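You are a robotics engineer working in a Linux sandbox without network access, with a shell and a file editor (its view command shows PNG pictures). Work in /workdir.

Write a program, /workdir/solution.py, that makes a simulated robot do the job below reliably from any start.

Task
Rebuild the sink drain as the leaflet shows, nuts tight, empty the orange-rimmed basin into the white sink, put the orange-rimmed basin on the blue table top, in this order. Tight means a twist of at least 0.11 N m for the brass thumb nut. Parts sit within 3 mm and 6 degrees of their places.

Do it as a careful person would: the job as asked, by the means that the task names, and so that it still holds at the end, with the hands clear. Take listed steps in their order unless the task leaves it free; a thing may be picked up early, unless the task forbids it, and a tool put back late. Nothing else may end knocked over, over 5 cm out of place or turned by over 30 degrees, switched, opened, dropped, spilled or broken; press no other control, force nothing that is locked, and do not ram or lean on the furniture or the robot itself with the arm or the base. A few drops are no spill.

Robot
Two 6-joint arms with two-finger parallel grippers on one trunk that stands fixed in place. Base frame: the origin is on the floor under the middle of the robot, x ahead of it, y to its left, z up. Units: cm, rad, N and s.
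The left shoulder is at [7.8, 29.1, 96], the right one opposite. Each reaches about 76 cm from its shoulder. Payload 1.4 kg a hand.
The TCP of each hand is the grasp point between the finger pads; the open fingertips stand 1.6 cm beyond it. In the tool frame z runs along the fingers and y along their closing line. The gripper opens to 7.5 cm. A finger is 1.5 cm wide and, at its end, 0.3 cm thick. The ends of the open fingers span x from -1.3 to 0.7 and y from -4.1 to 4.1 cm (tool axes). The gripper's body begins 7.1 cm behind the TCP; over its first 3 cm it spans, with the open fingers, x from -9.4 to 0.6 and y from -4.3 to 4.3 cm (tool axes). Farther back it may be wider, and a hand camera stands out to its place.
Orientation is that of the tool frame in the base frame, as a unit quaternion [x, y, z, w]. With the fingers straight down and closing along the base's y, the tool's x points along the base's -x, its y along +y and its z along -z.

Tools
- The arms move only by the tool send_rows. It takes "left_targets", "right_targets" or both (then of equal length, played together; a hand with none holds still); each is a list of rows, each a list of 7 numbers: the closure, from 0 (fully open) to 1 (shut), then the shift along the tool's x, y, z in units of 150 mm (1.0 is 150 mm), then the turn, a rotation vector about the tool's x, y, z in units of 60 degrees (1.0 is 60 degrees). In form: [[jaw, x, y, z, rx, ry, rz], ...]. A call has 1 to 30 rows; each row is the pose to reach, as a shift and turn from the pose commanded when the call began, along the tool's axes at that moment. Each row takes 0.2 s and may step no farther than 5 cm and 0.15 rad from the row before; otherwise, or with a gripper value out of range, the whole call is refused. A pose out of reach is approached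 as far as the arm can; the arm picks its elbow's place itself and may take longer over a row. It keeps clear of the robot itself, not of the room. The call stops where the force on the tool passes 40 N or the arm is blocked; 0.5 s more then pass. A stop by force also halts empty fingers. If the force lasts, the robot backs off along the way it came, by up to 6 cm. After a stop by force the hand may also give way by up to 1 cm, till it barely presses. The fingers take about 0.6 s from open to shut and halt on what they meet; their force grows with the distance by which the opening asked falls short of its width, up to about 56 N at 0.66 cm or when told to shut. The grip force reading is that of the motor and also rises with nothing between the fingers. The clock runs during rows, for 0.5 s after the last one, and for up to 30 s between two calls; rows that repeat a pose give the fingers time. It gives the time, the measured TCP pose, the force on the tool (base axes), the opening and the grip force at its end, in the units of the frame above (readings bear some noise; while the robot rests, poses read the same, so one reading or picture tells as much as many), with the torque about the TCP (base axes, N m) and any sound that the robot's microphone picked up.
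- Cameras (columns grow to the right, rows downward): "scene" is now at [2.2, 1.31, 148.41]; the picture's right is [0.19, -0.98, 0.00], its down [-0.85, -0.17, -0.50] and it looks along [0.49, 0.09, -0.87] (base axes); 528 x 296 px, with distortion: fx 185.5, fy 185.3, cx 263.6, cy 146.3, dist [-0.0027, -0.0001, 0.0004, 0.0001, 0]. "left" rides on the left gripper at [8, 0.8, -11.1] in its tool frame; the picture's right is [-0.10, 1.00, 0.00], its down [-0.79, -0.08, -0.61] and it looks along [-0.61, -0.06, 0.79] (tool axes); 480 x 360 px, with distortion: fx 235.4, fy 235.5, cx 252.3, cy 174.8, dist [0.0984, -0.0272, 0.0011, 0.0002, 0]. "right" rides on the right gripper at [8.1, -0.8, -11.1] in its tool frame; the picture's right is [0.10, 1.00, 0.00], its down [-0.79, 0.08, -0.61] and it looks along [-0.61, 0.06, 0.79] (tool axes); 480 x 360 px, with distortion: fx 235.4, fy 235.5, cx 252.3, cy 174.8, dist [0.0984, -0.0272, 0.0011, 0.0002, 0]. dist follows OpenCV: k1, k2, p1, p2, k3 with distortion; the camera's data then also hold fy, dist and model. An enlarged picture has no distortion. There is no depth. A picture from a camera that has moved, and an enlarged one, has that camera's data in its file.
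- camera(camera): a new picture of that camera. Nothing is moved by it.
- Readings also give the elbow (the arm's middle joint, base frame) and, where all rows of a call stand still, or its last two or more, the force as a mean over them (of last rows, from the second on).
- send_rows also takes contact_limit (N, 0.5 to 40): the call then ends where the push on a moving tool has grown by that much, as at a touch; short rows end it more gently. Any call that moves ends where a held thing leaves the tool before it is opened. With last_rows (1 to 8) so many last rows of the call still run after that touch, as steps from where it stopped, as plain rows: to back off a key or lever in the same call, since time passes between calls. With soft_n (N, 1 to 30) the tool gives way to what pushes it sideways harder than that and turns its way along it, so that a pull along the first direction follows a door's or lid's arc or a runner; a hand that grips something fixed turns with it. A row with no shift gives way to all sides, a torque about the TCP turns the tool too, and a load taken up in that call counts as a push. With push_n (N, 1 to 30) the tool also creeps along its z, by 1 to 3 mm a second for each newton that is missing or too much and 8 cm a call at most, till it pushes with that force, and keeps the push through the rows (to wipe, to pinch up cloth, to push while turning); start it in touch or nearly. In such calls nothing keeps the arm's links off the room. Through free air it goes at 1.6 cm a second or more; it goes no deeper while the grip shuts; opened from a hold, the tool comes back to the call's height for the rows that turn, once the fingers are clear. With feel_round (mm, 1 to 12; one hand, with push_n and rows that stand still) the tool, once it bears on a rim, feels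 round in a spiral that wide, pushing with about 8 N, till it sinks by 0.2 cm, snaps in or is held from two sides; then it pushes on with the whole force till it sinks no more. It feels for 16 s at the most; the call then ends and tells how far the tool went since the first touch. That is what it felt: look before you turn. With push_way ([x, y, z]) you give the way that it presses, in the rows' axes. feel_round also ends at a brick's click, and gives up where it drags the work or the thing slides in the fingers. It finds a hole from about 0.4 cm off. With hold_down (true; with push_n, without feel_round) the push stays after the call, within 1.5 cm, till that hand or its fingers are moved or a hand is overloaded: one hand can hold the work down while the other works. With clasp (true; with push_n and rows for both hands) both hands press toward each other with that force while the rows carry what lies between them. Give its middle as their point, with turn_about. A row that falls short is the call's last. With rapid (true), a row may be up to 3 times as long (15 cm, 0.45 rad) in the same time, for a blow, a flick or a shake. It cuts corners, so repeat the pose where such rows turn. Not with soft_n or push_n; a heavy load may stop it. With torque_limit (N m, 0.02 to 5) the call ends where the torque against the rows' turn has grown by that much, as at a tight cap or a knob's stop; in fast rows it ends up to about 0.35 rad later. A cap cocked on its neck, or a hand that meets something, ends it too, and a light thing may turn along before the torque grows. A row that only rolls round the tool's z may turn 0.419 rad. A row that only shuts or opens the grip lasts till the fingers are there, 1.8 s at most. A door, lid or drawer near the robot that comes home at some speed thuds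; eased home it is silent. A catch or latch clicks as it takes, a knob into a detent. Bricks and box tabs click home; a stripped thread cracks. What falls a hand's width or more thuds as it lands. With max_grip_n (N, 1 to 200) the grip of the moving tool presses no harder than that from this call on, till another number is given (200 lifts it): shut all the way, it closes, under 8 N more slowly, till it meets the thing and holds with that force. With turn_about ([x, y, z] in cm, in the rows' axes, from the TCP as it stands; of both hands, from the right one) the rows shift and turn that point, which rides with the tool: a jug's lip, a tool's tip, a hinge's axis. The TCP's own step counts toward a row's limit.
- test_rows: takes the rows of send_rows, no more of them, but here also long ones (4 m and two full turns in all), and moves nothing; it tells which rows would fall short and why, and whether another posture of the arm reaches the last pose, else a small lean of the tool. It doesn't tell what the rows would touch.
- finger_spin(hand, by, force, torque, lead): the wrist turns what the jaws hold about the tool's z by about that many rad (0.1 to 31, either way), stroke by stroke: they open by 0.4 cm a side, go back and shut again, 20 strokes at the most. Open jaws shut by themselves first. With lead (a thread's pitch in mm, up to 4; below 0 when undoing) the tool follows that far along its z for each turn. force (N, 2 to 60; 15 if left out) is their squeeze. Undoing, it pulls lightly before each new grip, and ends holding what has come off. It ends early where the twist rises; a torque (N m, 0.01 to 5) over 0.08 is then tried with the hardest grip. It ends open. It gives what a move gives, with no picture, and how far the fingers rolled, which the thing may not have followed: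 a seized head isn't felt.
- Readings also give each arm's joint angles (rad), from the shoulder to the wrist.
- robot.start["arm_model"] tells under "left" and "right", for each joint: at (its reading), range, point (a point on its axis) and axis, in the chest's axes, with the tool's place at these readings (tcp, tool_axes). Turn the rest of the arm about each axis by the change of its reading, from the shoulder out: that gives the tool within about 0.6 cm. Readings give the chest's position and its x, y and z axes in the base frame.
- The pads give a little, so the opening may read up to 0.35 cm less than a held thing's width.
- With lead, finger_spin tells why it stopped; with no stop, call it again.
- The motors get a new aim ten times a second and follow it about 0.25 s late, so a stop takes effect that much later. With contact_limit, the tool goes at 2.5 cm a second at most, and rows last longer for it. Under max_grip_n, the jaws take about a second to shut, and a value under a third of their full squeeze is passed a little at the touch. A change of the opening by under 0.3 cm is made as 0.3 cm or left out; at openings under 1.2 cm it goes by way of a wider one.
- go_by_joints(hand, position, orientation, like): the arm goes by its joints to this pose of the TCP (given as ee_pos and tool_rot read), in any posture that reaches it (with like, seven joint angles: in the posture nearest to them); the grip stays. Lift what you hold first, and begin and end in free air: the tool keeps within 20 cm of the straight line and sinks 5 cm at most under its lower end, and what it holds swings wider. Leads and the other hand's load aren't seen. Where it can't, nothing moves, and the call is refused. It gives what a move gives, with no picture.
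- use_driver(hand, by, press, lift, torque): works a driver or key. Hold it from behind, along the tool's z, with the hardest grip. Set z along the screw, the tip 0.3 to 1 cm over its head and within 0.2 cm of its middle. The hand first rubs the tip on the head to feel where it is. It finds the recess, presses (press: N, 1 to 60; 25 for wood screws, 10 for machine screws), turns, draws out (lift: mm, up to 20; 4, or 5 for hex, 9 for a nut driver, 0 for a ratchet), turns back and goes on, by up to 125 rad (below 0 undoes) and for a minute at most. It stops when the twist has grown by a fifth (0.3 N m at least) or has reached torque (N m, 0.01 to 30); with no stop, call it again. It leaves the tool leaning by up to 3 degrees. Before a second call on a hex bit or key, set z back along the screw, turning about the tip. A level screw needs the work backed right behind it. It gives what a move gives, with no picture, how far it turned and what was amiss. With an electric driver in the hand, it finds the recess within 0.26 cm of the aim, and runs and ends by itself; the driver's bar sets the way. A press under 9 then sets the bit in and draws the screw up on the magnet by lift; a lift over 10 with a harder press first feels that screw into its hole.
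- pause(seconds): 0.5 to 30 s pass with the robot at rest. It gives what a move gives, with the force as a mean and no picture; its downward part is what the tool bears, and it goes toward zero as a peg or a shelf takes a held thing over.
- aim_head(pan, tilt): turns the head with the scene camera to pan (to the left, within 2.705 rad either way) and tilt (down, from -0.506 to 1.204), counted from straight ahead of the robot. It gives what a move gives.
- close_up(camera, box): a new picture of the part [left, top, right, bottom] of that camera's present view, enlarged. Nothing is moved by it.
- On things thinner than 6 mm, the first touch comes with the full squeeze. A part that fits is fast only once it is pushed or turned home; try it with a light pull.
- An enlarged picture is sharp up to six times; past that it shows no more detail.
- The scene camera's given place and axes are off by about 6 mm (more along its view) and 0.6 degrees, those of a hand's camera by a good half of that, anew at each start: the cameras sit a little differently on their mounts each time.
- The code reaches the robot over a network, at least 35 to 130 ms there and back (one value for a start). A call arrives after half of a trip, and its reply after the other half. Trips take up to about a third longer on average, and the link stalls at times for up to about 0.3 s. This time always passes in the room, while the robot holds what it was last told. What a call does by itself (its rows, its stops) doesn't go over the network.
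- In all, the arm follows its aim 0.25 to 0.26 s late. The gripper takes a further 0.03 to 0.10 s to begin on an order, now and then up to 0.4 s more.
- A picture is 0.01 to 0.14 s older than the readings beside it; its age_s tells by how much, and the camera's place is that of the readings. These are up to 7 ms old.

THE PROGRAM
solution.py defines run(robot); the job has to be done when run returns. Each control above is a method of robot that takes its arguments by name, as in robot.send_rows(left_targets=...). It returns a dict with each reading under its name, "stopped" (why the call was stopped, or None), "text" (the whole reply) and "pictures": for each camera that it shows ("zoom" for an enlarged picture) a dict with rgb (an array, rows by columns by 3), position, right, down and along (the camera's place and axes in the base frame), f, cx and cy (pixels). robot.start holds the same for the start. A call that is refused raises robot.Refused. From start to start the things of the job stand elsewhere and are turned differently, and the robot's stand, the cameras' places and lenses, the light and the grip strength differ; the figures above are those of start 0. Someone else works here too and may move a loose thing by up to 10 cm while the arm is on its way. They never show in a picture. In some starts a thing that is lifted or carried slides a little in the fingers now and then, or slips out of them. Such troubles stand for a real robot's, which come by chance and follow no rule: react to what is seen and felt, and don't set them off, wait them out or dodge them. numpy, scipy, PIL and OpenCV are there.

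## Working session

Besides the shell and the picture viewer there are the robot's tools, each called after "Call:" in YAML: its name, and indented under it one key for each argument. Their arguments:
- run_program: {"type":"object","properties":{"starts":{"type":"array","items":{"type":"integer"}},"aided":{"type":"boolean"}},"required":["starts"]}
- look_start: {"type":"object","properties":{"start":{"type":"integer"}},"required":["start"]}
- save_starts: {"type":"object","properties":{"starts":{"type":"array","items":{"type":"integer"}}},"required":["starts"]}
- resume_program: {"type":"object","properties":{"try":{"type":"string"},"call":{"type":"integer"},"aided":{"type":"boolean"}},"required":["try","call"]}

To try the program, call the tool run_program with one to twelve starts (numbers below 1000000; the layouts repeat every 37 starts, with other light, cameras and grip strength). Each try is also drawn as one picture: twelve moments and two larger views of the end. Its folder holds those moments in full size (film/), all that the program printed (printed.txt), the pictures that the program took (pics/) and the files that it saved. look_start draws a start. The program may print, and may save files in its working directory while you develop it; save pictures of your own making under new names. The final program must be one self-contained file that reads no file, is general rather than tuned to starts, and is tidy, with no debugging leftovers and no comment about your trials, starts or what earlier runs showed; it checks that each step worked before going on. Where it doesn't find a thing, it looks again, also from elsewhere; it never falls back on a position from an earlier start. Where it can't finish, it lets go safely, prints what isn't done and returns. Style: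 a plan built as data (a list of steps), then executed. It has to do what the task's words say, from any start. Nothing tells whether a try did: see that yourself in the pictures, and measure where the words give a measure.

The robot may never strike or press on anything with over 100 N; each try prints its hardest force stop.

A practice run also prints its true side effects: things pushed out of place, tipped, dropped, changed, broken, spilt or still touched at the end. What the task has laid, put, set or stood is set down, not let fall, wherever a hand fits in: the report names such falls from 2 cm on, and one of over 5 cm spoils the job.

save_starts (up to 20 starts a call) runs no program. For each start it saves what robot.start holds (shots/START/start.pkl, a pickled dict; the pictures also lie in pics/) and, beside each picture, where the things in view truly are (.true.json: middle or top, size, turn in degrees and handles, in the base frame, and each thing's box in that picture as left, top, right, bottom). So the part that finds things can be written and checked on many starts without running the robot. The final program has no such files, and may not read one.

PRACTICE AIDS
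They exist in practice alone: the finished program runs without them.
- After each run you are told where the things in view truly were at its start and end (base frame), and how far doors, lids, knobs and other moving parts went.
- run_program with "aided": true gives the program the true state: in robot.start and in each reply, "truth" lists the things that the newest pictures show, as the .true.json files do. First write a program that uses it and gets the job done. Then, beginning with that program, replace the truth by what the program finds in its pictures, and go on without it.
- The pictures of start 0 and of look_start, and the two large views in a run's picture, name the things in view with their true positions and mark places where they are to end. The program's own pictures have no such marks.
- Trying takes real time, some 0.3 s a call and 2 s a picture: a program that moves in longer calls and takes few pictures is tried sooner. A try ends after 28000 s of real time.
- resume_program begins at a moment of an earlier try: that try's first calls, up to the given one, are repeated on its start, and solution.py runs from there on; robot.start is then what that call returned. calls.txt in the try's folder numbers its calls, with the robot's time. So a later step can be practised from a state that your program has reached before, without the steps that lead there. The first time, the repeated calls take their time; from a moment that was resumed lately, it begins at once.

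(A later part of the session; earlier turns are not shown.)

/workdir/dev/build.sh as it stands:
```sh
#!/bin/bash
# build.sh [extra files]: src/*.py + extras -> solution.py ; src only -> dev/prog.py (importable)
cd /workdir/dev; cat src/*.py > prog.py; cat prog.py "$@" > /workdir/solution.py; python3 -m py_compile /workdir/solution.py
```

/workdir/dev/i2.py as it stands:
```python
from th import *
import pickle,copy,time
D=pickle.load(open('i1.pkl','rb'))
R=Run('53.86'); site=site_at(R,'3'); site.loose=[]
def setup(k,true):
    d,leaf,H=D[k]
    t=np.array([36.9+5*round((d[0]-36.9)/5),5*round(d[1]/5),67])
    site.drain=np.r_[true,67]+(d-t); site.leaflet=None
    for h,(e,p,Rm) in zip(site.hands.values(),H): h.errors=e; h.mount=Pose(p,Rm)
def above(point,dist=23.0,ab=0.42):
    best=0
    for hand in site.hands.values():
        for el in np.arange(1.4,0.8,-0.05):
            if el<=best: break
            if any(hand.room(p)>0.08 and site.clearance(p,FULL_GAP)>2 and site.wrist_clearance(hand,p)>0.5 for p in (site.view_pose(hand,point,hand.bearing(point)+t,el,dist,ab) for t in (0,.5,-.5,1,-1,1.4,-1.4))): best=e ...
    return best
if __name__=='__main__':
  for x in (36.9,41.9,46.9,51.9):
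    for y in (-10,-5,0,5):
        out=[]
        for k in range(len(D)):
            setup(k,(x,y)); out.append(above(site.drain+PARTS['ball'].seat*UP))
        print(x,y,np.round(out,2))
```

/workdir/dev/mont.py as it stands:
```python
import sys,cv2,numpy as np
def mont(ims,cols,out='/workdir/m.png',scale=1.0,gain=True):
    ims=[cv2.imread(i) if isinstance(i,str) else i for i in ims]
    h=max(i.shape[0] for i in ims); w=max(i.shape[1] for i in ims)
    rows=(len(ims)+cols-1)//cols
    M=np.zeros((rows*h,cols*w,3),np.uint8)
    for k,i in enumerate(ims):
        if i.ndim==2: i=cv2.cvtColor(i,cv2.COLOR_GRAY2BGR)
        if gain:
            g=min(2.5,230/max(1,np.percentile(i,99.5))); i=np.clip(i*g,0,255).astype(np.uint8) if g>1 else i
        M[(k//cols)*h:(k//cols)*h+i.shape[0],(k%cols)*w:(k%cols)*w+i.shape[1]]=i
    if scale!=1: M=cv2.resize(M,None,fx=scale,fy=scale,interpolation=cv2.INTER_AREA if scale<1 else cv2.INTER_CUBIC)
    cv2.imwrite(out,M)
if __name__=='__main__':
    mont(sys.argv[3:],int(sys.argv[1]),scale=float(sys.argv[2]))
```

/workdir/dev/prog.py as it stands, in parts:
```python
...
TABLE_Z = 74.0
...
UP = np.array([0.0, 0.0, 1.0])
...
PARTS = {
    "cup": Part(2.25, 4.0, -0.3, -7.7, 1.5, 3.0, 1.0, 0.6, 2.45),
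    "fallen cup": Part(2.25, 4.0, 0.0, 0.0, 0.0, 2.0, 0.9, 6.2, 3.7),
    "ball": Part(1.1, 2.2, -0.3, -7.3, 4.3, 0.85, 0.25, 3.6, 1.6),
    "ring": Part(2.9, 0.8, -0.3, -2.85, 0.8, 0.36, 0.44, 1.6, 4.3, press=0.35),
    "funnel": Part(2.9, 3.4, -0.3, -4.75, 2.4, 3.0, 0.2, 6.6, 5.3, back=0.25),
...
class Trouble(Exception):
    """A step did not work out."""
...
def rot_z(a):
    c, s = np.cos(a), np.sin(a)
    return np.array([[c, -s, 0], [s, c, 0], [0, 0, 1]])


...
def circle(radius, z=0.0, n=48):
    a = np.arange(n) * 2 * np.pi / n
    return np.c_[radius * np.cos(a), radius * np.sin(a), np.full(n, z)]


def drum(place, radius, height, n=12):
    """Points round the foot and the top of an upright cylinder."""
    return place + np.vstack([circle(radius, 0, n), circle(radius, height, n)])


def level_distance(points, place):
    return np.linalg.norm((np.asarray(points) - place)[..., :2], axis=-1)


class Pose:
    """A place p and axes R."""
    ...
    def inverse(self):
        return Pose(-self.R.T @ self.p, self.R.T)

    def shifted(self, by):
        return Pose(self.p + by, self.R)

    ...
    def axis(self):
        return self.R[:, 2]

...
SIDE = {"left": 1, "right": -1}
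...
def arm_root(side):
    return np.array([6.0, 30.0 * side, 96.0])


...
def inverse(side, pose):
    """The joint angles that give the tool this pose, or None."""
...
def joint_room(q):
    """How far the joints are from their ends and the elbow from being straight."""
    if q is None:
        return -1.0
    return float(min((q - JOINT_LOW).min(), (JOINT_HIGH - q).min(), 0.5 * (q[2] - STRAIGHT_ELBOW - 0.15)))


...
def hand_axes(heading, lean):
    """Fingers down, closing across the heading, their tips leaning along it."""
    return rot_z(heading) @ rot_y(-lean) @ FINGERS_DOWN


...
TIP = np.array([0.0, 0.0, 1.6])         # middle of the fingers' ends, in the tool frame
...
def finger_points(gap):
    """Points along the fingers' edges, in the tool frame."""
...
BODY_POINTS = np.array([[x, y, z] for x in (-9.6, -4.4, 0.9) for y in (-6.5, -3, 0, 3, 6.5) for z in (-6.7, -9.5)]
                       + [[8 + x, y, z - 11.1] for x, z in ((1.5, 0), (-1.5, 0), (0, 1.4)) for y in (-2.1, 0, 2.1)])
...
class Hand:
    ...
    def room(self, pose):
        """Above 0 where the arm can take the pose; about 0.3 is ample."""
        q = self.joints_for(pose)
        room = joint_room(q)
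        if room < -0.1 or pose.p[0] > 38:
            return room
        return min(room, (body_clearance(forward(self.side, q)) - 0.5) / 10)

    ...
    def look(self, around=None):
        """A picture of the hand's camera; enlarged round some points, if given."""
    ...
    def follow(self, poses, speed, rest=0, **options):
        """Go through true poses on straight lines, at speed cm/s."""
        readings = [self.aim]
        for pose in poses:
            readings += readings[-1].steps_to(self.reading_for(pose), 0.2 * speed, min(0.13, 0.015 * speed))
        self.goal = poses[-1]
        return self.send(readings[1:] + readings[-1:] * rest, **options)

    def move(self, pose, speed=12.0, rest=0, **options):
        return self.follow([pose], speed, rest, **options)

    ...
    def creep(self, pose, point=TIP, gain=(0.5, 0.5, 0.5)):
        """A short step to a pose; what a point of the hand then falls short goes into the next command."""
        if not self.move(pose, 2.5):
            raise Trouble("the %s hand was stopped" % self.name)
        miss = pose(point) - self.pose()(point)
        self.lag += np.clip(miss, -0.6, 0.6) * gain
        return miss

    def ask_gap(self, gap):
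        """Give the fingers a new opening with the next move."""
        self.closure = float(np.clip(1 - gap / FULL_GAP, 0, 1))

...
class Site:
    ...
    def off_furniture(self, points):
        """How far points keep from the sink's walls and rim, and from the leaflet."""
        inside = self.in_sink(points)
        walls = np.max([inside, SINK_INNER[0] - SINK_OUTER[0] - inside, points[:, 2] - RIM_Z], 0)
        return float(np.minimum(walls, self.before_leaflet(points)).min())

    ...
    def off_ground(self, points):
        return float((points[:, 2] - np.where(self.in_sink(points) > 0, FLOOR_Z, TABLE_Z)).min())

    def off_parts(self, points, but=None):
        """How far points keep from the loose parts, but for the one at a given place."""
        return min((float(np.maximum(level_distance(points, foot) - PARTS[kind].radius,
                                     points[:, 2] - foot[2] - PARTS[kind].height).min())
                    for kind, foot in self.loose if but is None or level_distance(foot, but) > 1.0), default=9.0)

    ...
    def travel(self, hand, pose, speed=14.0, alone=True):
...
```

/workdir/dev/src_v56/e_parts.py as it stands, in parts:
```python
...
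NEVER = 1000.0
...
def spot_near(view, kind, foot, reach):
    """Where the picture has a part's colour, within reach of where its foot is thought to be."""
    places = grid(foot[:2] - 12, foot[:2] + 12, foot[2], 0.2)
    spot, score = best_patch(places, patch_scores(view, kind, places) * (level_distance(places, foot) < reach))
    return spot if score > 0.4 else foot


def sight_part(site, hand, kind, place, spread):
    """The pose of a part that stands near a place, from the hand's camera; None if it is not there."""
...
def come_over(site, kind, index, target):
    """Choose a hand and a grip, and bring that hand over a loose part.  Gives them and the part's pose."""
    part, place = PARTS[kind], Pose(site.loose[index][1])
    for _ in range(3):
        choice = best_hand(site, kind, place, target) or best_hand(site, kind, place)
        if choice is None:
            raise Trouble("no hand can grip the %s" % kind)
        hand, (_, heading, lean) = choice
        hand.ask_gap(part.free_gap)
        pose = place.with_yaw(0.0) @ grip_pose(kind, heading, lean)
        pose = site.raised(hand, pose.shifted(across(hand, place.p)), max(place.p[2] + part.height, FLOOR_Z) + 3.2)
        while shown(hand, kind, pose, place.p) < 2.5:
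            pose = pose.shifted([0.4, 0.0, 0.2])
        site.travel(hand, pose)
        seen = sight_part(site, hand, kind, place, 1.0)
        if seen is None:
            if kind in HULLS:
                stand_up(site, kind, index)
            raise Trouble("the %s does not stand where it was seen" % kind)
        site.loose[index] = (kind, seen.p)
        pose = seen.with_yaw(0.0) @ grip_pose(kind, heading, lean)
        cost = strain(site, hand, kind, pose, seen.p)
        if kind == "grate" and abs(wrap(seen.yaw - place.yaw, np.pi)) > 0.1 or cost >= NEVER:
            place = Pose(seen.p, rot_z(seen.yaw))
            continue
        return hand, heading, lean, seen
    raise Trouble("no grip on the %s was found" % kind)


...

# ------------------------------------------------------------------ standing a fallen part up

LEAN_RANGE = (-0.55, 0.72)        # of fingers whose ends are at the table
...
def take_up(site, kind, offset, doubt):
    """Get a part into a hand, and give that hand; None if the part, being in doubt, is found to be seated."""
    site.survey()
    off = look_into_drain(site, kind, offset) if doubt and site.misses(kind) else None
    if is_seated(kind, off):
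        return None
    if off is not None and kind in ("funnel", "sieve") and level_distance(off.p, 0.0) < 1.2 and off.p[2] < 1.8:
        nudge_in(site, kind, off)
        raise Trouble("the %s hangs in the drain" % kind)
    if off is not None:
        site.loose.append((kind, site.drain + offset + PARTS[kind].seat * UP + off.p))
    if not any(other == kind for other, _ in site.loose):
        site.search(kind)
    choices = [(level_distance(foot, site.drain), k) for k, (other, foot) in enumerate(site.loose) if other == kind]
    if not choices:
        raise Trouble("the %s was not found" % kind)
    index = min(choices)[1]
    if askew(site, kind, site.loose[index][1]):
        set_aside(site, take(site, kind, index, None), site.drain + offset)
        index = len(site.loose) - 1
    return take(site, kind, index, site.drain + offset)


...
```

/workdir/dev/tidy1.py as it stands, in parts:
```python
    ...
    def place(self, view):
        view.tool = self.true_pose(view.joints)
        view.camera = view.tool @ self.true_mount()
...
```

```bash
cd /workdir; ls runs/057_start24 runs/056_start24/pics | head -40; cat dev/i7.txt
```

```text
runs/056_start24/pics:
000_left.json
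000_left.png
000_right.json
000_right.png
000_scene.json
000_scene.png
005_scene.json
005_scene.png
006_zoom.json
006_zoom.png
007_zoom.json
007_zoom.png
012_zoom.json
012_zoom.png
015_zoom.json
015_zoom.png
017_zoom.json
017_zoom.png
021_zoom.json
021_zoom.png
025_zoom.json
025_zoom.png
029_zoom.json
029_zoom.png
037_zoom.json
037_zoom.png
040_zoom.json
040_zoom.png
042_zoom.json
042_zoom.png
046_zoom.json
046_zoom.png
050_zoom.json
050_zoom.png
054_zoom.json
054_zoom.png
058_zoom.json
058_zoom.png
062_zoom.json
51.9 0 4 4 4 | 4 4 4 | 4 4 4 | 4 4 4 |
51.9 5 4 4 4 | 4 4 4 | 4 4 4 | 4 4 4 |
```

```bash
cd /workdir/dev; cat > j1.py <<'E'
from ana import *
# true-ish geometry
BODY=np.array([[x,y,z] for x in (-9.4,0.6) for y in (-4.3,4.3) for z in (-7.1,-10.1)])
CAM=np.array([[8+x,0.8+y,z-11.1] for x in (-1.5,1.5) for y in (-1.4,1.4) for z in (-1.5,1.4)])
def pose_for(pt,heading,lean,roll,yaw=0):
    R=hand_axes(heading+yaw,lean)@rot_z(roll)
    return Pose(pt,R)@Pose(-TIP+[0,0,0.0])
root=arm_root(1)
for roll in (0,.3,.5,.6,.7,.8,.9,1.0,1.2,1.57,2.0):
  for sgn in (1,):
    out=[]
    for lean in (.7,.8,.9,1.0,1.1,1.2,1.3,1.4):
        best=None
        for r in np.arange(78,55,-.1):
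            pt=root*[1,1,0]+[r,0,74.7]
            p=pose_for(pt,0,lean,sgn*roll); q=inverse(1,p)
            if joint_room(q)>0.04: best=r; break
        if best is None: out.append('   --   '); continue
        al=np.arcsin(abs(p.R[2,1]))
        out.append('%.1f a%.2f c%+.1f b%+.1f'%(best,al,p(CAM)[:,2].min()-74,p(BODY)[:,2].min()-74))
    print('%.2f'%roll,' | '.join(out))
E
python3 j1.py
```

```text
0.00 66.4 a0.00 c+3.2 b+7.0 | 68.6 a0.00 c+1.8 b+6.3 | 70.5 a0.00 c+0.3 b+5.6 | 72.3 a0.00 c-1.2 b+4.9 | 73.8 a0.00 c-2.6 b+4.1 | 74.9 a0.00 c-4.1 b+3.3 | 75.7 a0.00 c-5.4 b+2.4 | 76.2 a0.00 c-6.7 b+1.6
0.30 66.5 a0.19 c+3.4 b+6.2 | 68.7 a0.21 c+1.9 b+5.4 | 70.6 a0.23 c+0.5 b+4.7 | 72.4 a0.25 c-1.0 b+3.8 | 73.8 a0.27 c-2.4 b+3.0 | 74.9 a0.28 c-3.8 b+2.1 | 75.7 a0.29 c-5.2 b+1.3 | 76.1 a0.30 c-6.5 b+0.4
0.50 66.7 a0.31 c+3.8 b+5.7 | 68.9 a0.35 c+2.4 b+4.9 | 70.8 a0.38 c+1.0 b+4.1 | 72.5 a0.42 c-0.5 b+3.2 | 73.9 a0.44 c-1.9 b+2.3 | 75.0 a0.46 c-3.2 b+1.4 | 75.7 a0.48 c-4.6 b+0.5 | 76.1 a0.49 c-5.9 b-0.4
0.60 66.9 a0.37 c+4.1 b+5.5 | 69.0 a0.42 c+2.7 b+4.7 | 70.9 a0.46 c+1.3 b+3.8 | 72.6 a0.50 c-0.1 b+2.9 | 74.0 a0.53 c-1.5 b+2.0 | 75.0 a0.55 c-2.8 b+1.1 | 75.7 a0.58 c-4.2 b+0.2 | 76.0 a0.59 c-5.4 b-0.7
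0.70 67.1 a0.43 c+4.4 b+5.3 | 69.2 a0.48 c+3.1 b+4.4 | 71.1 a0.53 c+1.7 b+3.6 | 72.7 a0.57 c+0.4 b+2.7 | 74.0 a0.61 c-1.0 b+1.8 | 75.1 a0.64 c-2.3 b+0.8 | 75.7 a0.67 c-3.7 b-0.1 | 76.0 a0.69 c-4.9 b-1.0
0.80 67.3 a0.48 c+4.8 b+5.1 | 69.4 a0.54 c+3.5 b+4.2 | 71.2 a0.60 c+2.2 b+3.4 | 72.8 a0.65 c+0.9 b+2.5 | 74.1 a0.69 c-0.5 b+1.5 | 75.1 a0.73 c-1.8 b+0.6 | 75.7 a0.76 c-3.1 b-0.3 | 76.0 a0.79 c-4.3 b-1.3
0.90 67.5 a0.53 c+5.2 b+4.9 | 69.6 a0.60 c+4.0 b+4.1 | 71.4 a0.66 c+2.7 b+3.2 | 73.0 a0.72 c+1.4 b+2.3 | 74.2 a0.77 c+0.1 b+1.3 | 75.1 a0.82 c-1.1 b+0.4 | 75.7 a0.86 c-2.4 b-0.6 | 75.9 a0.88 c-3.7 b-1.5
1.00 67.8 a0.57 c+5.7 b+4.8 | 69.8 a0.65 c+4.5 b+3.9 | 71.6 a0.72 c+3.3 b+3.0 | 73.1 a0.79 c+2.1 b+2.1 | 74.3 a0.85 c+0.8 b+1.1 | 75.2 a0.90 c-0.5 b+0.2 | 75.7 a0.95 c-1.7 b-0.8 | 75.8 a0.98 c-2.9 b-1.7
1.20 68.4 a0.64 c+6.8 b+4.6 | 70.3 a0.73 c+5.7 b+3.7 | 72.0 a0.82 c+4.6 b+2.8 | 73.4 a0.90 c+3.4 b+1.8 | 74.5 a0.98 c+2.3 b+0.9 | 75.3 a1.05 c+1.1 b-0.1 | 75.7 a1.12 c-0.1 b-1.0 | 75.7 a1.16 c-1.3 b-2.0
1.57 69.5 a0.70 c+9.0 b+4.6 | 71.3 a0.80 c+8.1 b+3.7 | 72.9 a0.90 c+7.2 b+2.7 | 74.1 a1.00 c+6.3 b+1.8 | 75.0 a1.10 c+5.3 b+0.8 | 75.5 a1.20 c+4.2 b-0.2 | 75.7 a1.30 c+3.1 b-1.1 | 75.4 a1.40 c+2.0 b-2.1
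2.00 70.9 a0.63 c+10.7 b+2.3 | 72.5 a0.71 c+10.1 b+1.2 | 73.9 a0.79 c+9.4 b-0.0 | 74.9 a0.87 c+8.6 b-1.2 | 75.5 a0.94 c+7.8 b-2.3 | 75.8 a1.01 c+6.8 b-3.4 | 75.7 a1.07 c+5.8 b-4.5 | 75.1 a1.11 c+4.7 b-5.5
```

```bash
cd /workdir; python3 - <<'E'
import cv2,glob
im=cv2.imread('runs/056_start24/pics/007_zoom.png'); print(im.shape)
im=cv2.resize(im,None,fx=2.2,fy=2.2,interpolation=cv2.INTER_CUBIC); cv2.imwrite('m.png',im)
E
ls pics | tail -5
```

```text
(296, 528, 3)
```

View /workdir/m.png

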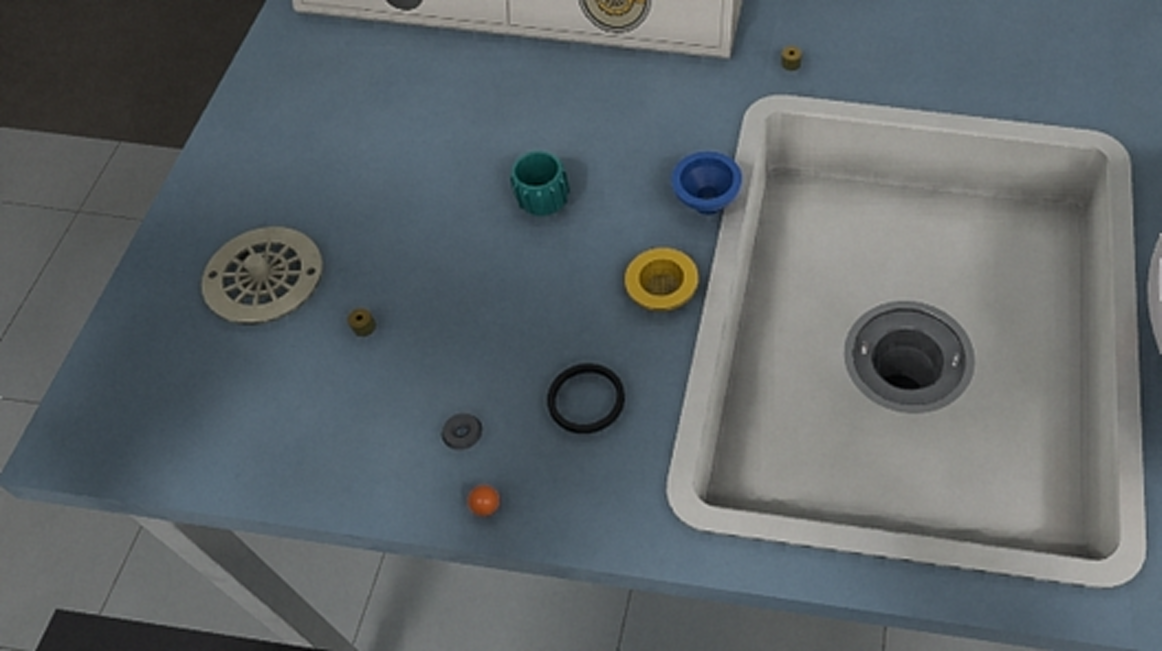

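```bash
cd /workdir/dev; cat dbg.py wrap.py s4.py res.py; cat i7.txt
```

```text
# ================= development wrapper (not part of the final program)
import pickle, time, traceback, copy
np.set_printoptions(precision=2, suppress=True, linewidth=220)
CALLS, FITS, NPIC, CHECK = [], [], [3], {}
Hand.force = property(lambda h: np.array(h.link.last[h.name + '_force'], float))
Hand.grip_force = property(lambda h: float(h.link.last[h.name + '_grasp_force']))
_call = Link.call
def call(self, control, **a):
    r = _call(self, control, **a)
    for p in r.get('pictures', {}).values():
        p['index'] = NPIC[0]; NPIC[0] += 1
    extra = [l for l in r['text'].split('\n') if not l.startswith(('left_', 'right_', 'chest', 'head', 'clock')) and 'joints allow' not in l and not (l.startswith('stops so far') and ';' not in l)] if 'left_ee_pos' in r else []
    CALLS.append((control, a, {k: v for k, v in r.items() if k not in ('pictures',)}))
    if extra: say('  >>', control, '; '.join(extra)[:260])
    return r
Link.call = call
def clock(): return next((c[2]['clock'] for c in CALLS[::-1] if 'clock' in c[2]), 0)
LINES = []
def say(*a, loud=False):
    line = '[%d %.0fs p%d] ' % (len(CALLS), clock(), NPIC[0] - 1) + ' '.join(str(x) if not isinstance(x, float) else '%.2f' % x for x in a)
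    LINES.append(line)
    if loud or LOUD: print(line)
LOUD = False
_vinit = View.__init__
def vinit(self, picture, white=None):
    _vinit(self, picture, white); self.index = picture.get('index')
View.__init__ = vinit
_bal = View.balance
def bal(self, white): _bal(self, white); self.white = white
View.balance = bal
def pack(x):
    if isinstance(x, Pose): return ('Pose', x.p, x.R)
    return x
def meta(view): return {k: pack(v) for k, v in view.__dict__.items() if k not in ('raw', 'image')}
_fit = fit
def fit(view, kind, guess, spread, tilt=0.02, mask=None, pivot=None, rims=None):
    f = _fit(view, kind, guess, spread, tilt, mask, pivot); f.error = 0
    FITS.append(dict(view=meta(view), kind=kind, guess=pack(guess), spread=spread, tilt=tilt, rims=rims and [tuple(r.__dict__.values()) for r in rims], pose=pack(f.pose), support=f.support, seen=f.seen, error=f.error, call=len(CALLS)))
    LINES.append('      fit#%d p%s %s at %s d %s tilt %s sup %.2f seen %.2f err %.2f' % (len(FITS) - 1, view.index, kind, f.pose.p, f.pose.p - guess.p, np.degrees(f.pose.axis[:2]).round(1), f.support, f.seen, f.error))
    return f
def truth(link):
    T = {}
    for t in CALLS[-1][2].get('truth', []) if CALLS else link.first.get('truth', []):
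        n = t['name'].split()[-1]
        T[n + '2' if n in T else n] = t
    return T
def tr(link, n):
    t = truth(link).get(n)
    return None if t is None else (t['centre'], t['yaw'], t['tilt'])
def dump():
    pickle.dump(dict(calls=CALLS, fits=FITS, check=CHECK, npic=NPIC[0]), open('log.pkl', 'wb'))
    open('lines.txt', 'w').write('\n'.join(LINES) + '\n')
import base64, zlib
def freeze(x, memo):
    if isinstance(x, Link): return ('@link',)
    if type(x).__module__ == Pose.__module__ and not isinstance(x, type):
        if id(x) in memo: return ('@ref', id(x))
        memo[id(x)] = x
        return ('@obj', id(x), type(x).__name__, {k: freeze(v, memo) for k, v in x.__dict__.items()})
    if isinstance(x, dict): return {k: freeze(v, memo) for k, v in x.items()}
    if isinstance(x, list): return [freeze(v, memo) for v in x]
    if isinstance(x, tuple): return ('@tuple', [freeze(v, memo) for v in x])
    return x
def thaw(x, link, memo):
    if isinstance(x, tuple):
        if x[0] == '@link': return link
        if x[0] == '@ref': return memo[x[1]]
        if x[0] == '@tuple': return tuple(thaw(v, link, memo) for v in x[1])
        o = memo[x[1]] = object.__new__(globals()[x[2]]); o.__dict__.update({k: thaw(v, link, memo) for k, v in x[3].items()}); return o
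    if isinstance(x, dict): return {k: thaw(v, link, memo) for k, v in x.items()}
    if isinstance(x, list): return [thaw(v, link, memo) for v in x]
    return x
BASE = [0]
def checkpoint(name, site):
    CHECK[name] = dict(call=BASE[0] + len(CALLS), site=freeze(site, {}), last={k: v for k, v in site.link.last.items() if k not in ('pictures', 'text')},
                       first={'pictures': {c: dict(p, rgb=np.zeros(p['rgb'].shape, np.uint8)) for c, p in site.link.first['pictures'].items()}})
    say('CHECK', name, 'call', BASE[0] + len(CALLS))
STATE = None
def resumed(robot):
    c = pickle.loads(zlib.decompress(base64.b64decode(STATE))); link = Link(robot); link.first = dict(c['first'], truth=robot.start.get('truth', []))
    link.last = robot.start if 'left_ee_pos' in robot.start else c['last']; BASE[0] = c['call']
    return thaw(c['site'], link, {})

# ---- logging wrappers
def short(x):
    if isinstance(x, Site): return ''
    if isinstance(x, Hand): return x.name[0].upper()
    if isinstance(x, View): return 'p%s' % x.index
    if isinstance(x, Pose): return 'P%s t%.2f' % (x.p, x.tilt)
    if isinstance(x, float): return '%.2f' % x
    if isinstance(x, (tuple, list)): return '(' + ' '.join(short(v) for v in x[:6]) + ')'
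    if callable(x): return 'f'
    return str(x)
CUR = ['']
def tt():
    t = truth(None) if CALLS else {}
    return ' '.join('%s%s y%s t%s' % (n, np.array(t[n]['centre']), t[n]['yaw'], t[n]['tilt']) for n in t if n.rstrip('2') == CUR[0])
def logged(name, before=False):
    f = globals()[name]
    def g(*a, **k):
        if before: say('>', name, *[short(x) for x in a])
        t = time.process_time(); r = f(*a, **k); t = time.process_time() - t
        say('<', name, *([] if before else [short(x) for x in a]), '=', short(r), '(%.1fs)' % t if t > 1 else '', tt())
        return r
    globals()[name] = g
for _n in 'roll_ball nudge_in take lower_in let_go set_aside lower_to grip_basin set_basin_down'.split(): logged(_n, True)
for _n in 'best_hand sight_part sight_drain sight_in_drain best_stroke plan_pour basin_in find_basin find_studs find_holes'.split(): logged(_n)
def _tinit(self, *a):
    Exception.__init__(self, *a); say('TROUBLE', *a, tt())
Trouble.__init__ = _tinit
def method(cls, name, text):
    f = getattr(cls, name)
    def g(self, *a, **k):
        r = f(self, *a, **k); say(name, text(self, r, *a), tt()); return r
    setattr(cls, name, g)
def heldtxt(h): return '' if h.load is None else 'held %s ax%s' % ((h.pose() @ h.held).p, np.degrees((h.pose() @ h.held).axis[:2]).round(1))
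method(Hand, 'creep', lambda h, r, *a: '%s tip %s miss %s F %s gap %.2f %s' % (h.name[0], h.pose()(TIP), r, h.force.round(0), h.gap, heldtxt(h)))
_carry = carry
def carry(site, poses, *a):
    r = _carry(site, poses, *a); h = site.hands['right']; want = poses[-1] @ h.held.inverse()
    say('carry', r, 'n%d miss %s %.3f lag %.1f F %s gap %.2f w %.1f %s' % (len(poses), want.p - h.pose().p, norm(turn_of(want.R @ h.pose().R.T)), norm(h.command.p - h.reading().p), h.force.round(0), h.gap, site.water, heldtxt(h)), tt()); return r
method(Hand, 'set_gap', lambda h, r, *a: '%s %.2f -> %.2f %.0fN' % (h.name[0], a[0], h.gap, h.grip_force))
method(Hand, 'calibrate', lambda h, r, *a: '%s n%d %s %s' % (h.name[0], len(h.sightings), np.degrees(h.errors[:6]).round(1), h.errors[6:9]))
method(Hand, 'find_tips', lambda h, r, *a: '%s %s' % (r, h.tip_in_camera is not None and h.mount(h.tip_in_camera)))
_sbh = sight_basin_held
def sight_basin_held(hand):
    try: _sbh(hand)
    finally: f = FITS[-1]; say('sight_basin_held sup %.2f seen %.2f swing %s tilt %.1f' % (f['support'], f['seen'], np.degrees(turn_of(rim_grip().R @ hand.held.R)).round(1), np.degrees((hand.pose() @ hand.held).tilt)), tt())
method(Site, 'survey', lambda s, r, *a: ' '.join('%s%s' % (k, p[:2].round(1)) for k, p in s.loose))
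_sh = sight_held
def sight_held(hand, view):
    old = hand.held; r = _sh(hand, view); say('sight_held', r, 'p%s moved %s' % (view.index, hand.held.p - old.p), heldtxt(hand), 'yaw %.1f' % np.degrees((hand.pose() @ hand.held).yaw), tt()); return r
_follow = Hand.follow
def follow(self, poses, speed=12.0, rest=0, **o):
    r = _follow(self, poses, speed, rest, **o)
    if 'torque_limit' in o: say('stroke', r, 'heading %.2f gap %.2f grip %.0f T %s F %s z %.2f' % (heading_of(self.pose()), self.gap, self.grip_force, self.link.last[self.name + '_wrist_torque'], self.force.round(0), self.pose()(TIP)[2]), tt())
    return r
Hand.follow = follow
STEPS = None
BY_START = {}
EE = {0: (29.26, 16.11, 101.19), 1: (25.6, 47.2, 101.08), 2: (26.57, 45.55, 101.03), 3: (22.43, 49.99, 101.08), 4: (26.43, 46.28, 101.13), 5: (27.91, 43.58, 100.97), 6: (29.14, 16.3, 101.2), 7: (29.29, 16.16, 101.21), 8: (30.39, 13.89, 101.24), 9: (26.51, 6.74, 101.23), 10: (19.71, 52.44, 101.11), 11: (25.96, 46.25, 100.84), 12: (22.08, 49.94, 101.27), 13: (32.97, 31.69, 101.21), 14: (32.52, 22.45, 101.18), 15: (26.34, 45.67, 100.9), 16: (27.18, 44.62, 101.02), 17: (29.65, 15.38, 101.21), 18: (31.72, 23.6, 101.22), 19: (25.73, 9.0, 101.22)}
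STATE_NAME = None
def run(robot):
    try:
        site = Site(robot) if STATE is None else resumed(robot)
        steps = BY_START.get(min(EE, key=lambda k: norm(np.array(EE[k]) - robot.start['left_ee_pos'])), STEPS) if STATE is None else STEPS
        if isinstance(steps, tuple): steps, opts = steps; globals().update(opts)
        first = 0 if STATE is None else int(STATE_NAME)
        for k, (name, step, arguments) in enumerate(PLAN):
            if k < first or steps is not None and k not in steps: continue
            checkpoint(str(k), site); say('=====', name)
            CUR[0] = arguments[0] if step is put_in else 'basin' if 'basin' in name else ''
            try: step(site, *arguments)
            except Trouble as trouble:
                say('FAILED', name, trouble, loud=True); dump(); give_up(site); return
            dump()
        say('DONE', loud=True)
    except Exception:
        say(traceback.format_exc()[-900:], loud=True)
    finally: dump()
_clear = clear_hands
def clear_hands(site):
    _clear(site); site.enlarged(drum(site.drain, 25.0, 10.0))
PLAN[-1] = (PLAN[-1][0], clear_hands, ())
# res.py RUN NAME : append the checkpoint to solution.py and print the resume call
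import sys,pickle,glob,zlib,base64,os
a=sys.argv[1].split('.'); d=glob.glob('/workdir/runs/%03d_start%s'%(int(a[0]),a[1] if len(a)>1 else '*'))[0]; C=pickle.load(open(d+'/log.pkl','rb'))['check']
if len(sys.argv)<3: print({k:c['call'] for k,c in C.items()}); sys.exit()
c=C[sys.argv[2]]
open('/workdir/solution.py','a').write('\nSTATE = %r\nSTATE_NAME = %r\n'%(base64.b64encode(zlib.compress(pickle.dumps(c))).decode(),sys.argv[2])); print('resume',os.path.basename(d),'call',c['call'])
51.9 0 4 4 4 | 4 4 4 | 4 4 4 | 4 4 4 |
51.9 5 4 4 4 | 4 4 4 | 4 4 4 | 4 4 4 |
51.9 -5 4 4 4 | 4 4 4 | 4 4 4 | 4 4 4 |
51.9 -10 4 4 4 | 4 4 4 | 4 4 4 | 4 4 3 |
```

```bash
cd /workdir/dev; python3 - <<'E'
p='src/e_parts.py'; s=open(p).read()
new='''# ------------------------------------------------------------------ drawing a far part nearer

WITHIN_REACH = 58.0     # from an arm's root
SHUT_HAND = np.vstack([finger_points(0.0)[finger_points(0.0)[:, 2] < -1.0], BODY_POINTS * [1, 0.68, 1]])


def too_far(foot):
    return min(level_distance(foot, arm_root(side)) for side in SIDE.values()) > WITHIN_REACH


def laid_on(hand, kind, foot, roll, lean):
    """The shut fingers' pose with their ends on the far side of a part's top, the hand rolled on its side."""
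    part, bearing = PARTS[kind], hand.bearing(foot)
    top = foot + (part.height + 0.3) * UP + (0.3 if kind == "grate" else part.radius - 0.35) * rot_z(bearing)[:, 0]
    return Pose(top, hand_axes(bearing, lean) @ rot_z(roll)) @ Pose(-TIP)


def way_nearer(site, hand, kind, foot):
    """A short way for a part over the table, toward an arm and round what stands there."""
    def cost(spot):
        clear = min(site.off_furniture(spot[None]), site.off_parts(spot[None])) - PARTS[kind].radius
        return level_distance(spot, arm_root(hand.side)) + 3.0 * max(0.0, 1.0 - clear)

    way = [foot * [1, 1, 0] + TABLE_Z * UP]
    for _ in range(8):
        way.append(min(way[-1] + circle(0.5, n=24), key=cost))
    return np.array(way) - way[0]


def lay_for(site, hand, kind, foot, roll):
    """How the hand is best laid on a far part, keeping its roll if it has one: the roll and the lean."""
    def merit(roll, lean):
        pose = laid_on(hand, kind, foot, roll, lean)
        points = np.vstack([pose.shifted(shift)(SHUT_HAND) for shift in way_nearer(site, hand, kind, foot)[::4]])
        clear = min(site.off_furniture(points), site.off_ground(points), site.off_parts(points))
        return min(hand.room(pose) - 0.02, (clear - 0.3) / 20, 0.15) - 0.01 * lean

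    best = max(((one, lean) for one in ([roll] if roll else (1.4, -1.4)) for lean in np.arange(0.7, 1.21, 0.05)),
               key=lambda choice: merit(*choice))
    if kind == "ball" or merit(*best) < -0.01:
        raise Trouble("no hand reaches the %s" % kind)
    return best


def draw_nearer(site, kind, index):
    """Draw a part that no hand can grip over the table, stroke by stroke, under the ends of the shut fingers."""
    hand, foot, roll = site.hands["left"], site.loose.pop(index)[1], None
    try:
        for stroke in range(10):
            roll, lean = lay_for(site, hand, kind, foot, roll)
            over = laid_on(hand, kind, foot, roll, lean).shifted(2.5 * UP)
            if stroke == 0:
                hand.ask_gap(0.0)
                site.travel(hand, over.shifted(rot_z(hand.bearing(foot)) @ [-10.0, 0.0, 2.0]))
            hand.move(over, 4.0)
            hand.creep(over)
            seen = sight_part(site, hand, kind, Pose(foot), 1.0)
            foot = spot_near(hand.look(drum(foot, 6.0, 0.0)), kind, foot, 5.0) if seen is None else seen.p
            if not too_far(foot):
                return
            pose = laid_on(hand, kind, foot, *lay_for(site, hand, kind, foot, roll))
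            for height, gain in ((1.6, 0.5), (1.0, 0.5), (0.5, 0.5), (-0.3, 0.0), (-1.2, 0.0)):
                hand.creep(pose.shifted(height * UP), gain=gain)
            way = way_nearer(site, hand, kind, foot)
            hand.follow([pose.shifted(shift - 1.2 * UP) for shift in way], 2.5, rest=2)
            hand.move(pose.shifted(way[-1] + 1.5 * UP), 2.5)
            foot = foot + way[-1]
    finally:
        site.loose.insert(index, (kind, foot))


# ------------------------------------------------------------------ standing a fallen part up
'''
s=s.replace("# ------------------------------------------------------------------ standing a fallen part up\n",new)
s=s.replace('''        if choice is None:
            raise Trouble("no hand can grip the %s" % kind)
''','''        if choice is None and too_far(place.p):
            draw_nearer(site, kind, index)
            raise Trouble("the %s stood too far away" % kind)
        if choice is None:
            raise Trouble("no hand can grip the %s" % kind)
''')
s=s.replace('''    choices = [(level_distance(foot, site.drain), k) for k, (other, foot) in enumerate(site.loose) if other == kind]
''','''    choices = [(too_far(foot), level_distance(foot, site.drain), k)
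               for k, (other, foot) in enumerate(site.loose) if other == kind]
''').replace("index = min(choices)[1]\n","index = min(choices)[-1]\n")
open(p,'w').write(s)
E
./build.sh; cat > j2.py <<'E'
from i2 import *
from fake import Fake
setup(4,(51.9,-5)); site.leaflet=np.array([0.0,77.5]); hand=site.hands['left']
for k in range(0,len(D),2):
  setup(k,(51.9,-5)); site.leaflet=np.array([0.0,77.5+site.drain[0]-51.9])
  foot=np.array([77.3,8.8,74])+(site.drain-[51.9,-5,67]); roll=None; out=[]
  try:
    for s in range(7):
        roll,lean=lay_for(site,hand,'nut',foot,roll); p=laid_on(hand,'nut',foot,roll,lean); pts=p(SHUT_HAND)
        out.append('%s r%.1f %.1f/%.2f room %.2f clr %.1f'%(foot[:2].round(1),level_distance(foot,arm_root(1)),roll,lean,hand.room(p),min(site.off_furniture(pts),site.off_ground(pts))))
        foot=foot+way_nearer(site,hand,'nut',foot)[-1]
        if not too_far(foot): break
  except Trouble as t: out.append(str(t))
  print(k,*out,sep=' | ')
E
python3 j2.py
```

```text
0 | [77.8  8.3] r75.0 1.4/1.05 room 0.11 clr 1.5 | [75.6 10.4] r72.3 1.4/0.90 room 0.18 clr 2.4 | [74.6 13.8] r70.5 1.4/0.80 room 0.19 clr 3.1 | [70.8 14.8] r66.5 1.4/0.70 room 0.32 clr 3.3 | [66.9 15.8] r62.5 1.4/0.70 room 0.48 clr 3.3 | [63.1 16.9] r58.5 1.4/0.70 room 0.61 clr 3.3
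2 | [78.8  9.8] r75.5 1.4/1.05 room 0.09 clr 1.5 | [76.6 11.9] r72.9 1.4/0.90 room 0.17 clr 2.4 | [75.7 15.3] r71.2 1.4/0.80 room 0.18 clr 3.1 | [71.8 16.3] r67.2 1.4/0.70 room 0.31 clr 3.3 | [67.9 17.4] r63.2 1.4/0.70 room 0.48 clr 3.3 | [64.1 18.4] r59.2 1.4/0.70 room 0.61 clr 3.3
4 | no hand reaches the nut
6 | [77.5  9.5] r74.4 1.4/1.10 room 0.07 clr 1.0 | [75.3 11.6] r71.7 1.4/0.95 room 0.17 clr 2.2 | [74.4 15. ] r70.0 1.4/0.85 room 0.19 clr 2.9 | [70.5 16. ] r66.0 1.4/0.70 room 0.27 clr 3.3 | [66.6 17. ] r62.0 1.4/0.70 room 0.45 clr 3.3 | [62.8 18.1] r58.0 1.4/0.70 room 0.59 clr 3.3
8 | [76.2  8.8] r73.3 1.4/1.05 room 0.07 clr 1.5 | [73.9 10.9] r70.6 1.4/0.90 room 0.15 clr 2.4 | [73.  14.3] r68.8 1.4/0.80 room 0.16 clr 3.1 | [69.2 15.3] r64.8 1.4/0.70 room 0.30 clr 3.3 | [65.3 16.3] r60.8 1.4/0.70 room 0.47 clr 3.3
10 | [77.9  9. ] r74.9 1.4/1.15 room 0.05 clr 0.6 | [75.6 11.1] r72.2 1.4/0.95 room 0.12 clr 2.2 | [74.7 14.4] r70.5 1.4/0.90 room 0.20 clr 2.8 | [70.9 15.5] r66.5 1.4/0.70 room 0.24 clr 3.3 | [67.  16.5] r62.5 1.4/0.70 room 0.43 clr 3.3 | [63.1 17.5] r58.5 1.4/0.70 room 0.57 clr 3.3
12 | [77.4  9. ] r74.4 1.4/1.05 room 0.12 clr 1.5 | [75.1 11.1] r71.7 1.4/0.85 room 0.12 clr 2.5 | [74.2 14.5] r70.0 1.4/0.80 room 0.20 clr 3.1 | [70.4 15.5] r66.0 1.4/0.70 room 0.32 clr 3.3 | [66.5 16.5] r62.0 1.4/0.70 room 0.49 clr 3.3
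14 | [78.1  9.3] r75.0 1.4/1.05 room 0.13 clr 1.5 | [75.9 11.3] r72.3 1.4/0.85 room 0.13 clr 2.5 | [74.9 14.7] r70.6 1.4/0.80 room 0.20 clr 3.1 | [71.1 15.7] r66.6 1.4/0.70 room 0.32 clr 3.3 | [67.2 16.8] r62.6 1.4/0.70 room 0.49 clr 3.3 | [63.4 17.8] r58.6 1.4/0.70 room 0.62 clr 3.3
16 | [78.7  8.6] r75.8 1.4/1.15 room 0.08 clr 0.6 | [76.5 10.7] r73.1 1.4/0.95 room 0.15 clr 2.2 | [75.6 14. ] r71.4 1.4/0.85 room 0.17 clr 2.9 | [71.7 15.1] r67.4 1.4/0.70 room 0.26 clr 3.3 | [67.8 16.1] r63.4 1.4/0.70 room 0.44 clr 3.3 | [64.  17.2] r59.4 1.4/0.70 room 0.58 clr 3.3
18 | no hand reaches the nut
20 | [77.4  9.3] r74.3 -1.4/1.10 room 0.06 clr 1.0 | [75.1 11.4] r71.6 -1.4/0.95 room 0.16 clr 2.2 | [74.2 14.7] r69.9 -1.4/0.85 room 0.18 clr 2.5 | [70.4 15.8] r65.9 -1.4/0.80 room 0.36 clr 3.0 | [66.5 16.8] r61.9 -1.4/0.70 room 0.45 clr 3.3
```

```bash
cd /workdir/dev; python3 - <<'E'
p='src/e_parts.py'; s=open(p).read()
a=s.index("def laid_on("); b=s.index("# ------------------------------------------------------------------ standing a fallen part up")
new='''def way_nearer(site, hand, kind, foot):
    """Shifts that take a part a short way over the table, toward an arm and round what stands there."""
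    def cost(spot):
        clear = min(site.off_furniture(spot[None]), site.off_parts(spot[None])) - PARTS[kind].radius
        return level_distance(spot, arm_root(hand.side)) + 3.0 * max(0.0, 1.0 - clear)

    way = [np.r_[foot[:2], TABLE_Z]]
    for _ in range(8):
        way.append(min(way[-1] + circle(0.5, n=24), key=cost))
    return np.array(way) - way[0]


def laid_on(site, hand, kind, foot, rolls):
    """The hand's best pose on its side, with the shut fingers' ends well over a part's top, and its roll."""
    part, outward, way = PARTS[kind], rot_z(hand.bearing(foot)), way_nearer(site, hand, kind, foot)
    edge = foot + (part.height + 0.3) * UP + (0.3 if kind == "grate" else part.radius - 0.35) * outward[:, 0]

    def choice(roll, lean, short):
        pose = Pose(edge - short * outward[:, 0], outward @ hand_axes(0.0, lean) @ rot_z(roll)) @ Pose(-TIP)
        points = np.vstack([pose(SHUT_HAND) + shift for shift in way[::4]])
        clear = min(site.off_furniture(points), site.off_ground(points), site.off_parts(points))
        margin = min(hand.room(pose), (clear - 0.3) / 10, 0.15)
        return margin - 0.01 * lean - 0.12 * short if margin > 0 else -NEVER, pose, roll

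    merit, pose, roll = max((choice(roll, lean, short) for roll in rolls for lean in np.arange(0.7, 1.21, 0.05)
                             for short in (0.0, 0.3, 0.6, 0.9)), key=lambda one: one[0])
    if merit == -NEVER or kind == "ball":
        raise Trouble("no hand reaches the %s" % kind)
    return pose, roll


def draw_nearer(site, kind, index):
    """Draw a part that no hand can grip over the table, stroke by stroke, under the ends of the shut fingers."""
    hand, foot = site.hands["left"], site.loose.pop(index)[1]
    inward = -rot_z(hand.bearing(foot))[:, 0]
    pose, roll = laid_on(site, hand, kind, foot + inward, (1.4, -1.4))
    hand.ask_gap(0.0)
    site.travel(hand, pose.shifted(9.0 * inward + 4.5 * UP))
    for _ in range(10):
        hand.move(pose.shifted(2.5 * UP), 4.0, rest=1)
        seen = sight_part(site, hand, kind, Pose(foot), 1.0)
        foot = spot_near(hand.look(drum(foot, 6.0, 0.0)), kind, foot, 5.0) if seen is None else seen.p
        if not too_far(foot):
            break
        pose, way = laid_on(site, hand, kind, foot, [roll])[0], way_nearer(site, hand, kind, foot)
        for height, gain in ((2.0, 0.5), (1.4, 0.5), (0.9, 0.5), (0.5, 0.5), (-0.3, 0.0), (-1.2, 0.0)):
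            hand.creep(pose.shifted(height * UP), gain=gain)
        hand.follow([pose.shifted(shift - 1.2 * UP) for shift in way], 2.5, rest=2)
        pose, foot = pose.shifted(way[-1]), foot + way[-1]
    site.loose.insert(index, (kind, foot))


'''
s=s[:a]+new+s[b:]
open(p,'w').write(s)
E
./build.sh; cat > j2.py <<'E'
from i2 import *
hand=site.hands['left']
for k in range(0,len(D),1):
  setup(k,(51.9,-5)); site.leaflet=np.array([0.0,77.5+site.drain[0]-51.9])
  foot=np.array([77.3,8.8,74])+(site.drain-[51.9,-5,67]); rolls=(1.4,-1.4); out=[]
  try:
    for s in range(2):
        p,roll=laid_on(site,hand,'nut',foot,rolls); rolls=[roll]; pts=p(SHUT_HAND)
        out.append('%s r%.1f %.1f/%.2f past %.2f room %.2f clr %.1f'%(foot[:2].round(1),level_distance(foot,arm_root(1)),roll,np.arccos(-p.axis[2]),level_distance(p(TIP),foot)*np.sign((p(TIP)-foot)[0]),hand.room(p),min(site.off_furniture(pts),site.off_ground(pts))))
        foot=foot+way_nearer(site,hand,'nut',foot)[-1]
        if not too_far(foot): break
  except Trouble as t: out.append(str(t))
  print(k,*out,sep=' | ')
E
python3 j2.py; cat i7.txt
```

```text
0 | [77.8  8.3] r75.0 -1.4/1.05 past 0.55 room 0.12 clr 1.5 | [75.6 10.4] r72.3 -1.4/0.90 past 0.55 room 0.19 clr 2.4
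1 | [77.7  9.4] r74.6 -1.4/1.10 past 0.55 room 0.06 clr 1.0 | [75.5 11.4] r71.9 -1.4/0.95 past 0.55 room 0.16 clr 2.2
2 | [78.8  9.8] r75.5 -1.4/1.05 past 0.55 room 0.11 clr 1.5 | [76.6 11.9] r72.9 -1.4/0.90 past 0.55 room 0.18 clr 2.4
3 | [76.8  9.6] r73.7 1.4/1.10 past 0.55 room 0.12 clr 1.0 | [74.6 11.6] r71.0 1.4/0.90 past 0.55 room 0.15 clr 2.4
4 | [76.6  9.2] r73.6 1.4/1.15 past 0.55 room 0.01 clr 0.6 | [74.4 11.3] r70.9 1.4/1.00 past 0.55 room 0.16 clr 2.0
5 | [78.3  9.4] r75.2 -1.4/1.15 past 0.25 room 0.02 clr 0.6 | [76.1 11.5] r72.5 -1.4/1.00 past 0.55 room 0.14 clr 2.0
6 | [77.5  9.5] r74.4 -1.4/1.10 past 0.55 room 0.08 clr 1.0 | [75.3 11.6] r71.7 -1.4/0.95 past 0.55 room 0.18 clr 2.2
7 | [78.3  8.2] r75.5 1.4/1.15 past 0.25 room 0.03 clr 0.6 | [76.1 10.3] r72.8 1.4/1.00 past 0.55 room 0.15 clr 2.0
8 | [76.2  8.8] r73.3 1.4/1.10 past 0.55 room 0.12 clr 1.0 | [73.9 10.9] r70.6 1.4/0.90 past 0.55 room 0.15 clr 2.4
9 | [77.5  8.7] r74.6 1.4/1.15 past 0.55 room 0.03 clr 0.6 | [75.3 10.8] r71.9 1.4/1.00 past 0.55 room 0.17 clr 2.0
10 | [77.9  9. ] r74.9 1.4/1.15 past 0.55 room 0.05 clr 0.6 | [75.6 11.1] r72.2 1.4/1.00 past 0.55 room 0.18 clr 2.0
11 | [77.7  9.7] r74.6 -1.4/1.10 past 0.55 room 0.06 clr 1.0 | [75.5 11.7] r71.9 -1.4/0.95 past 0.55 room 0.17 clr 2.2
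12 | [77.4  9. ] r74.4 -1.4/1.05 past 0.55 room 0.14 clr 1.5 | [75.1 11.1] r71.7 -1.4/0.90 past 0.55 room 0.20 clr 2.4
13 | [77.1  8. ] r74.4 1.4/1.10 past 0.55 room 0.06 clr 1.0 | [74.8 10. ] r71.7 1.4/0.95 past 0.55 room 0.17 clr 2.2
14 | [78.1  9.3] r75.0 1.4/1.05 past 0.55 room 0.13 clr 1.5 | [75.9 11.3] r72.3 1.4/0.90 past 0.55 room 0.19 clr 2.4
15 | [76.7  8.3] r74.0 1.4/1.10 past 0.55 room 0.12 clr 1.0 | [74.5 10.4] r71.2 1.4/0.90 past 0.55 room 0.15 clr 2.4
16 | [78.7  8.6] r75.8 -1.4/1.10 past 0.25 room 0.08 clr 1.0 | [76.5 10.7] r73.1 -1.4/0.95 past 0.55 room 0.15 clr 2.2
17 | [77.1  9. ] r74.2 1.4/1.10 past 0.25 room 0.08 clr 1.0 | [74.9 11.1] r71.5 1.4/0.95 past 0.55 room 0.15 clr 2.2
18 | [76.2  8.9] r73.4 1.4/1.15 past 0.25 room 0.05 clr 0.6 | [74.  10.9] r70.6 1.4/1.00 past 0.55 room 0.16 clr 2.0
19 | no hand reaches the nut
20 | [77.4  9.3] r74.3 -1.4/1.10 past 0.55 room 0.06 clr 1.0 | [75.1 11.4] r71.6 -1.4/0.95 past 0.55 room 0.16 clr 2.2
51.9 0 4 4 4 | 4 4 4 | 4 4 4 | 4 4 4 |
51.9 5 4 4 4 | 4 4 4 | 4 4 4 | 4 4 4 |
51.9 -5 4 4 4 | 4 4 4 | 4 4 4 | 4 4 4 |
51.9 -10 4 4 4 | 4 4 4 | 4 4 4 | 4 4 3 |
46.9 0 3 3 4 | 4 4 4 | 4 4 4 | 4 4 4 |
```

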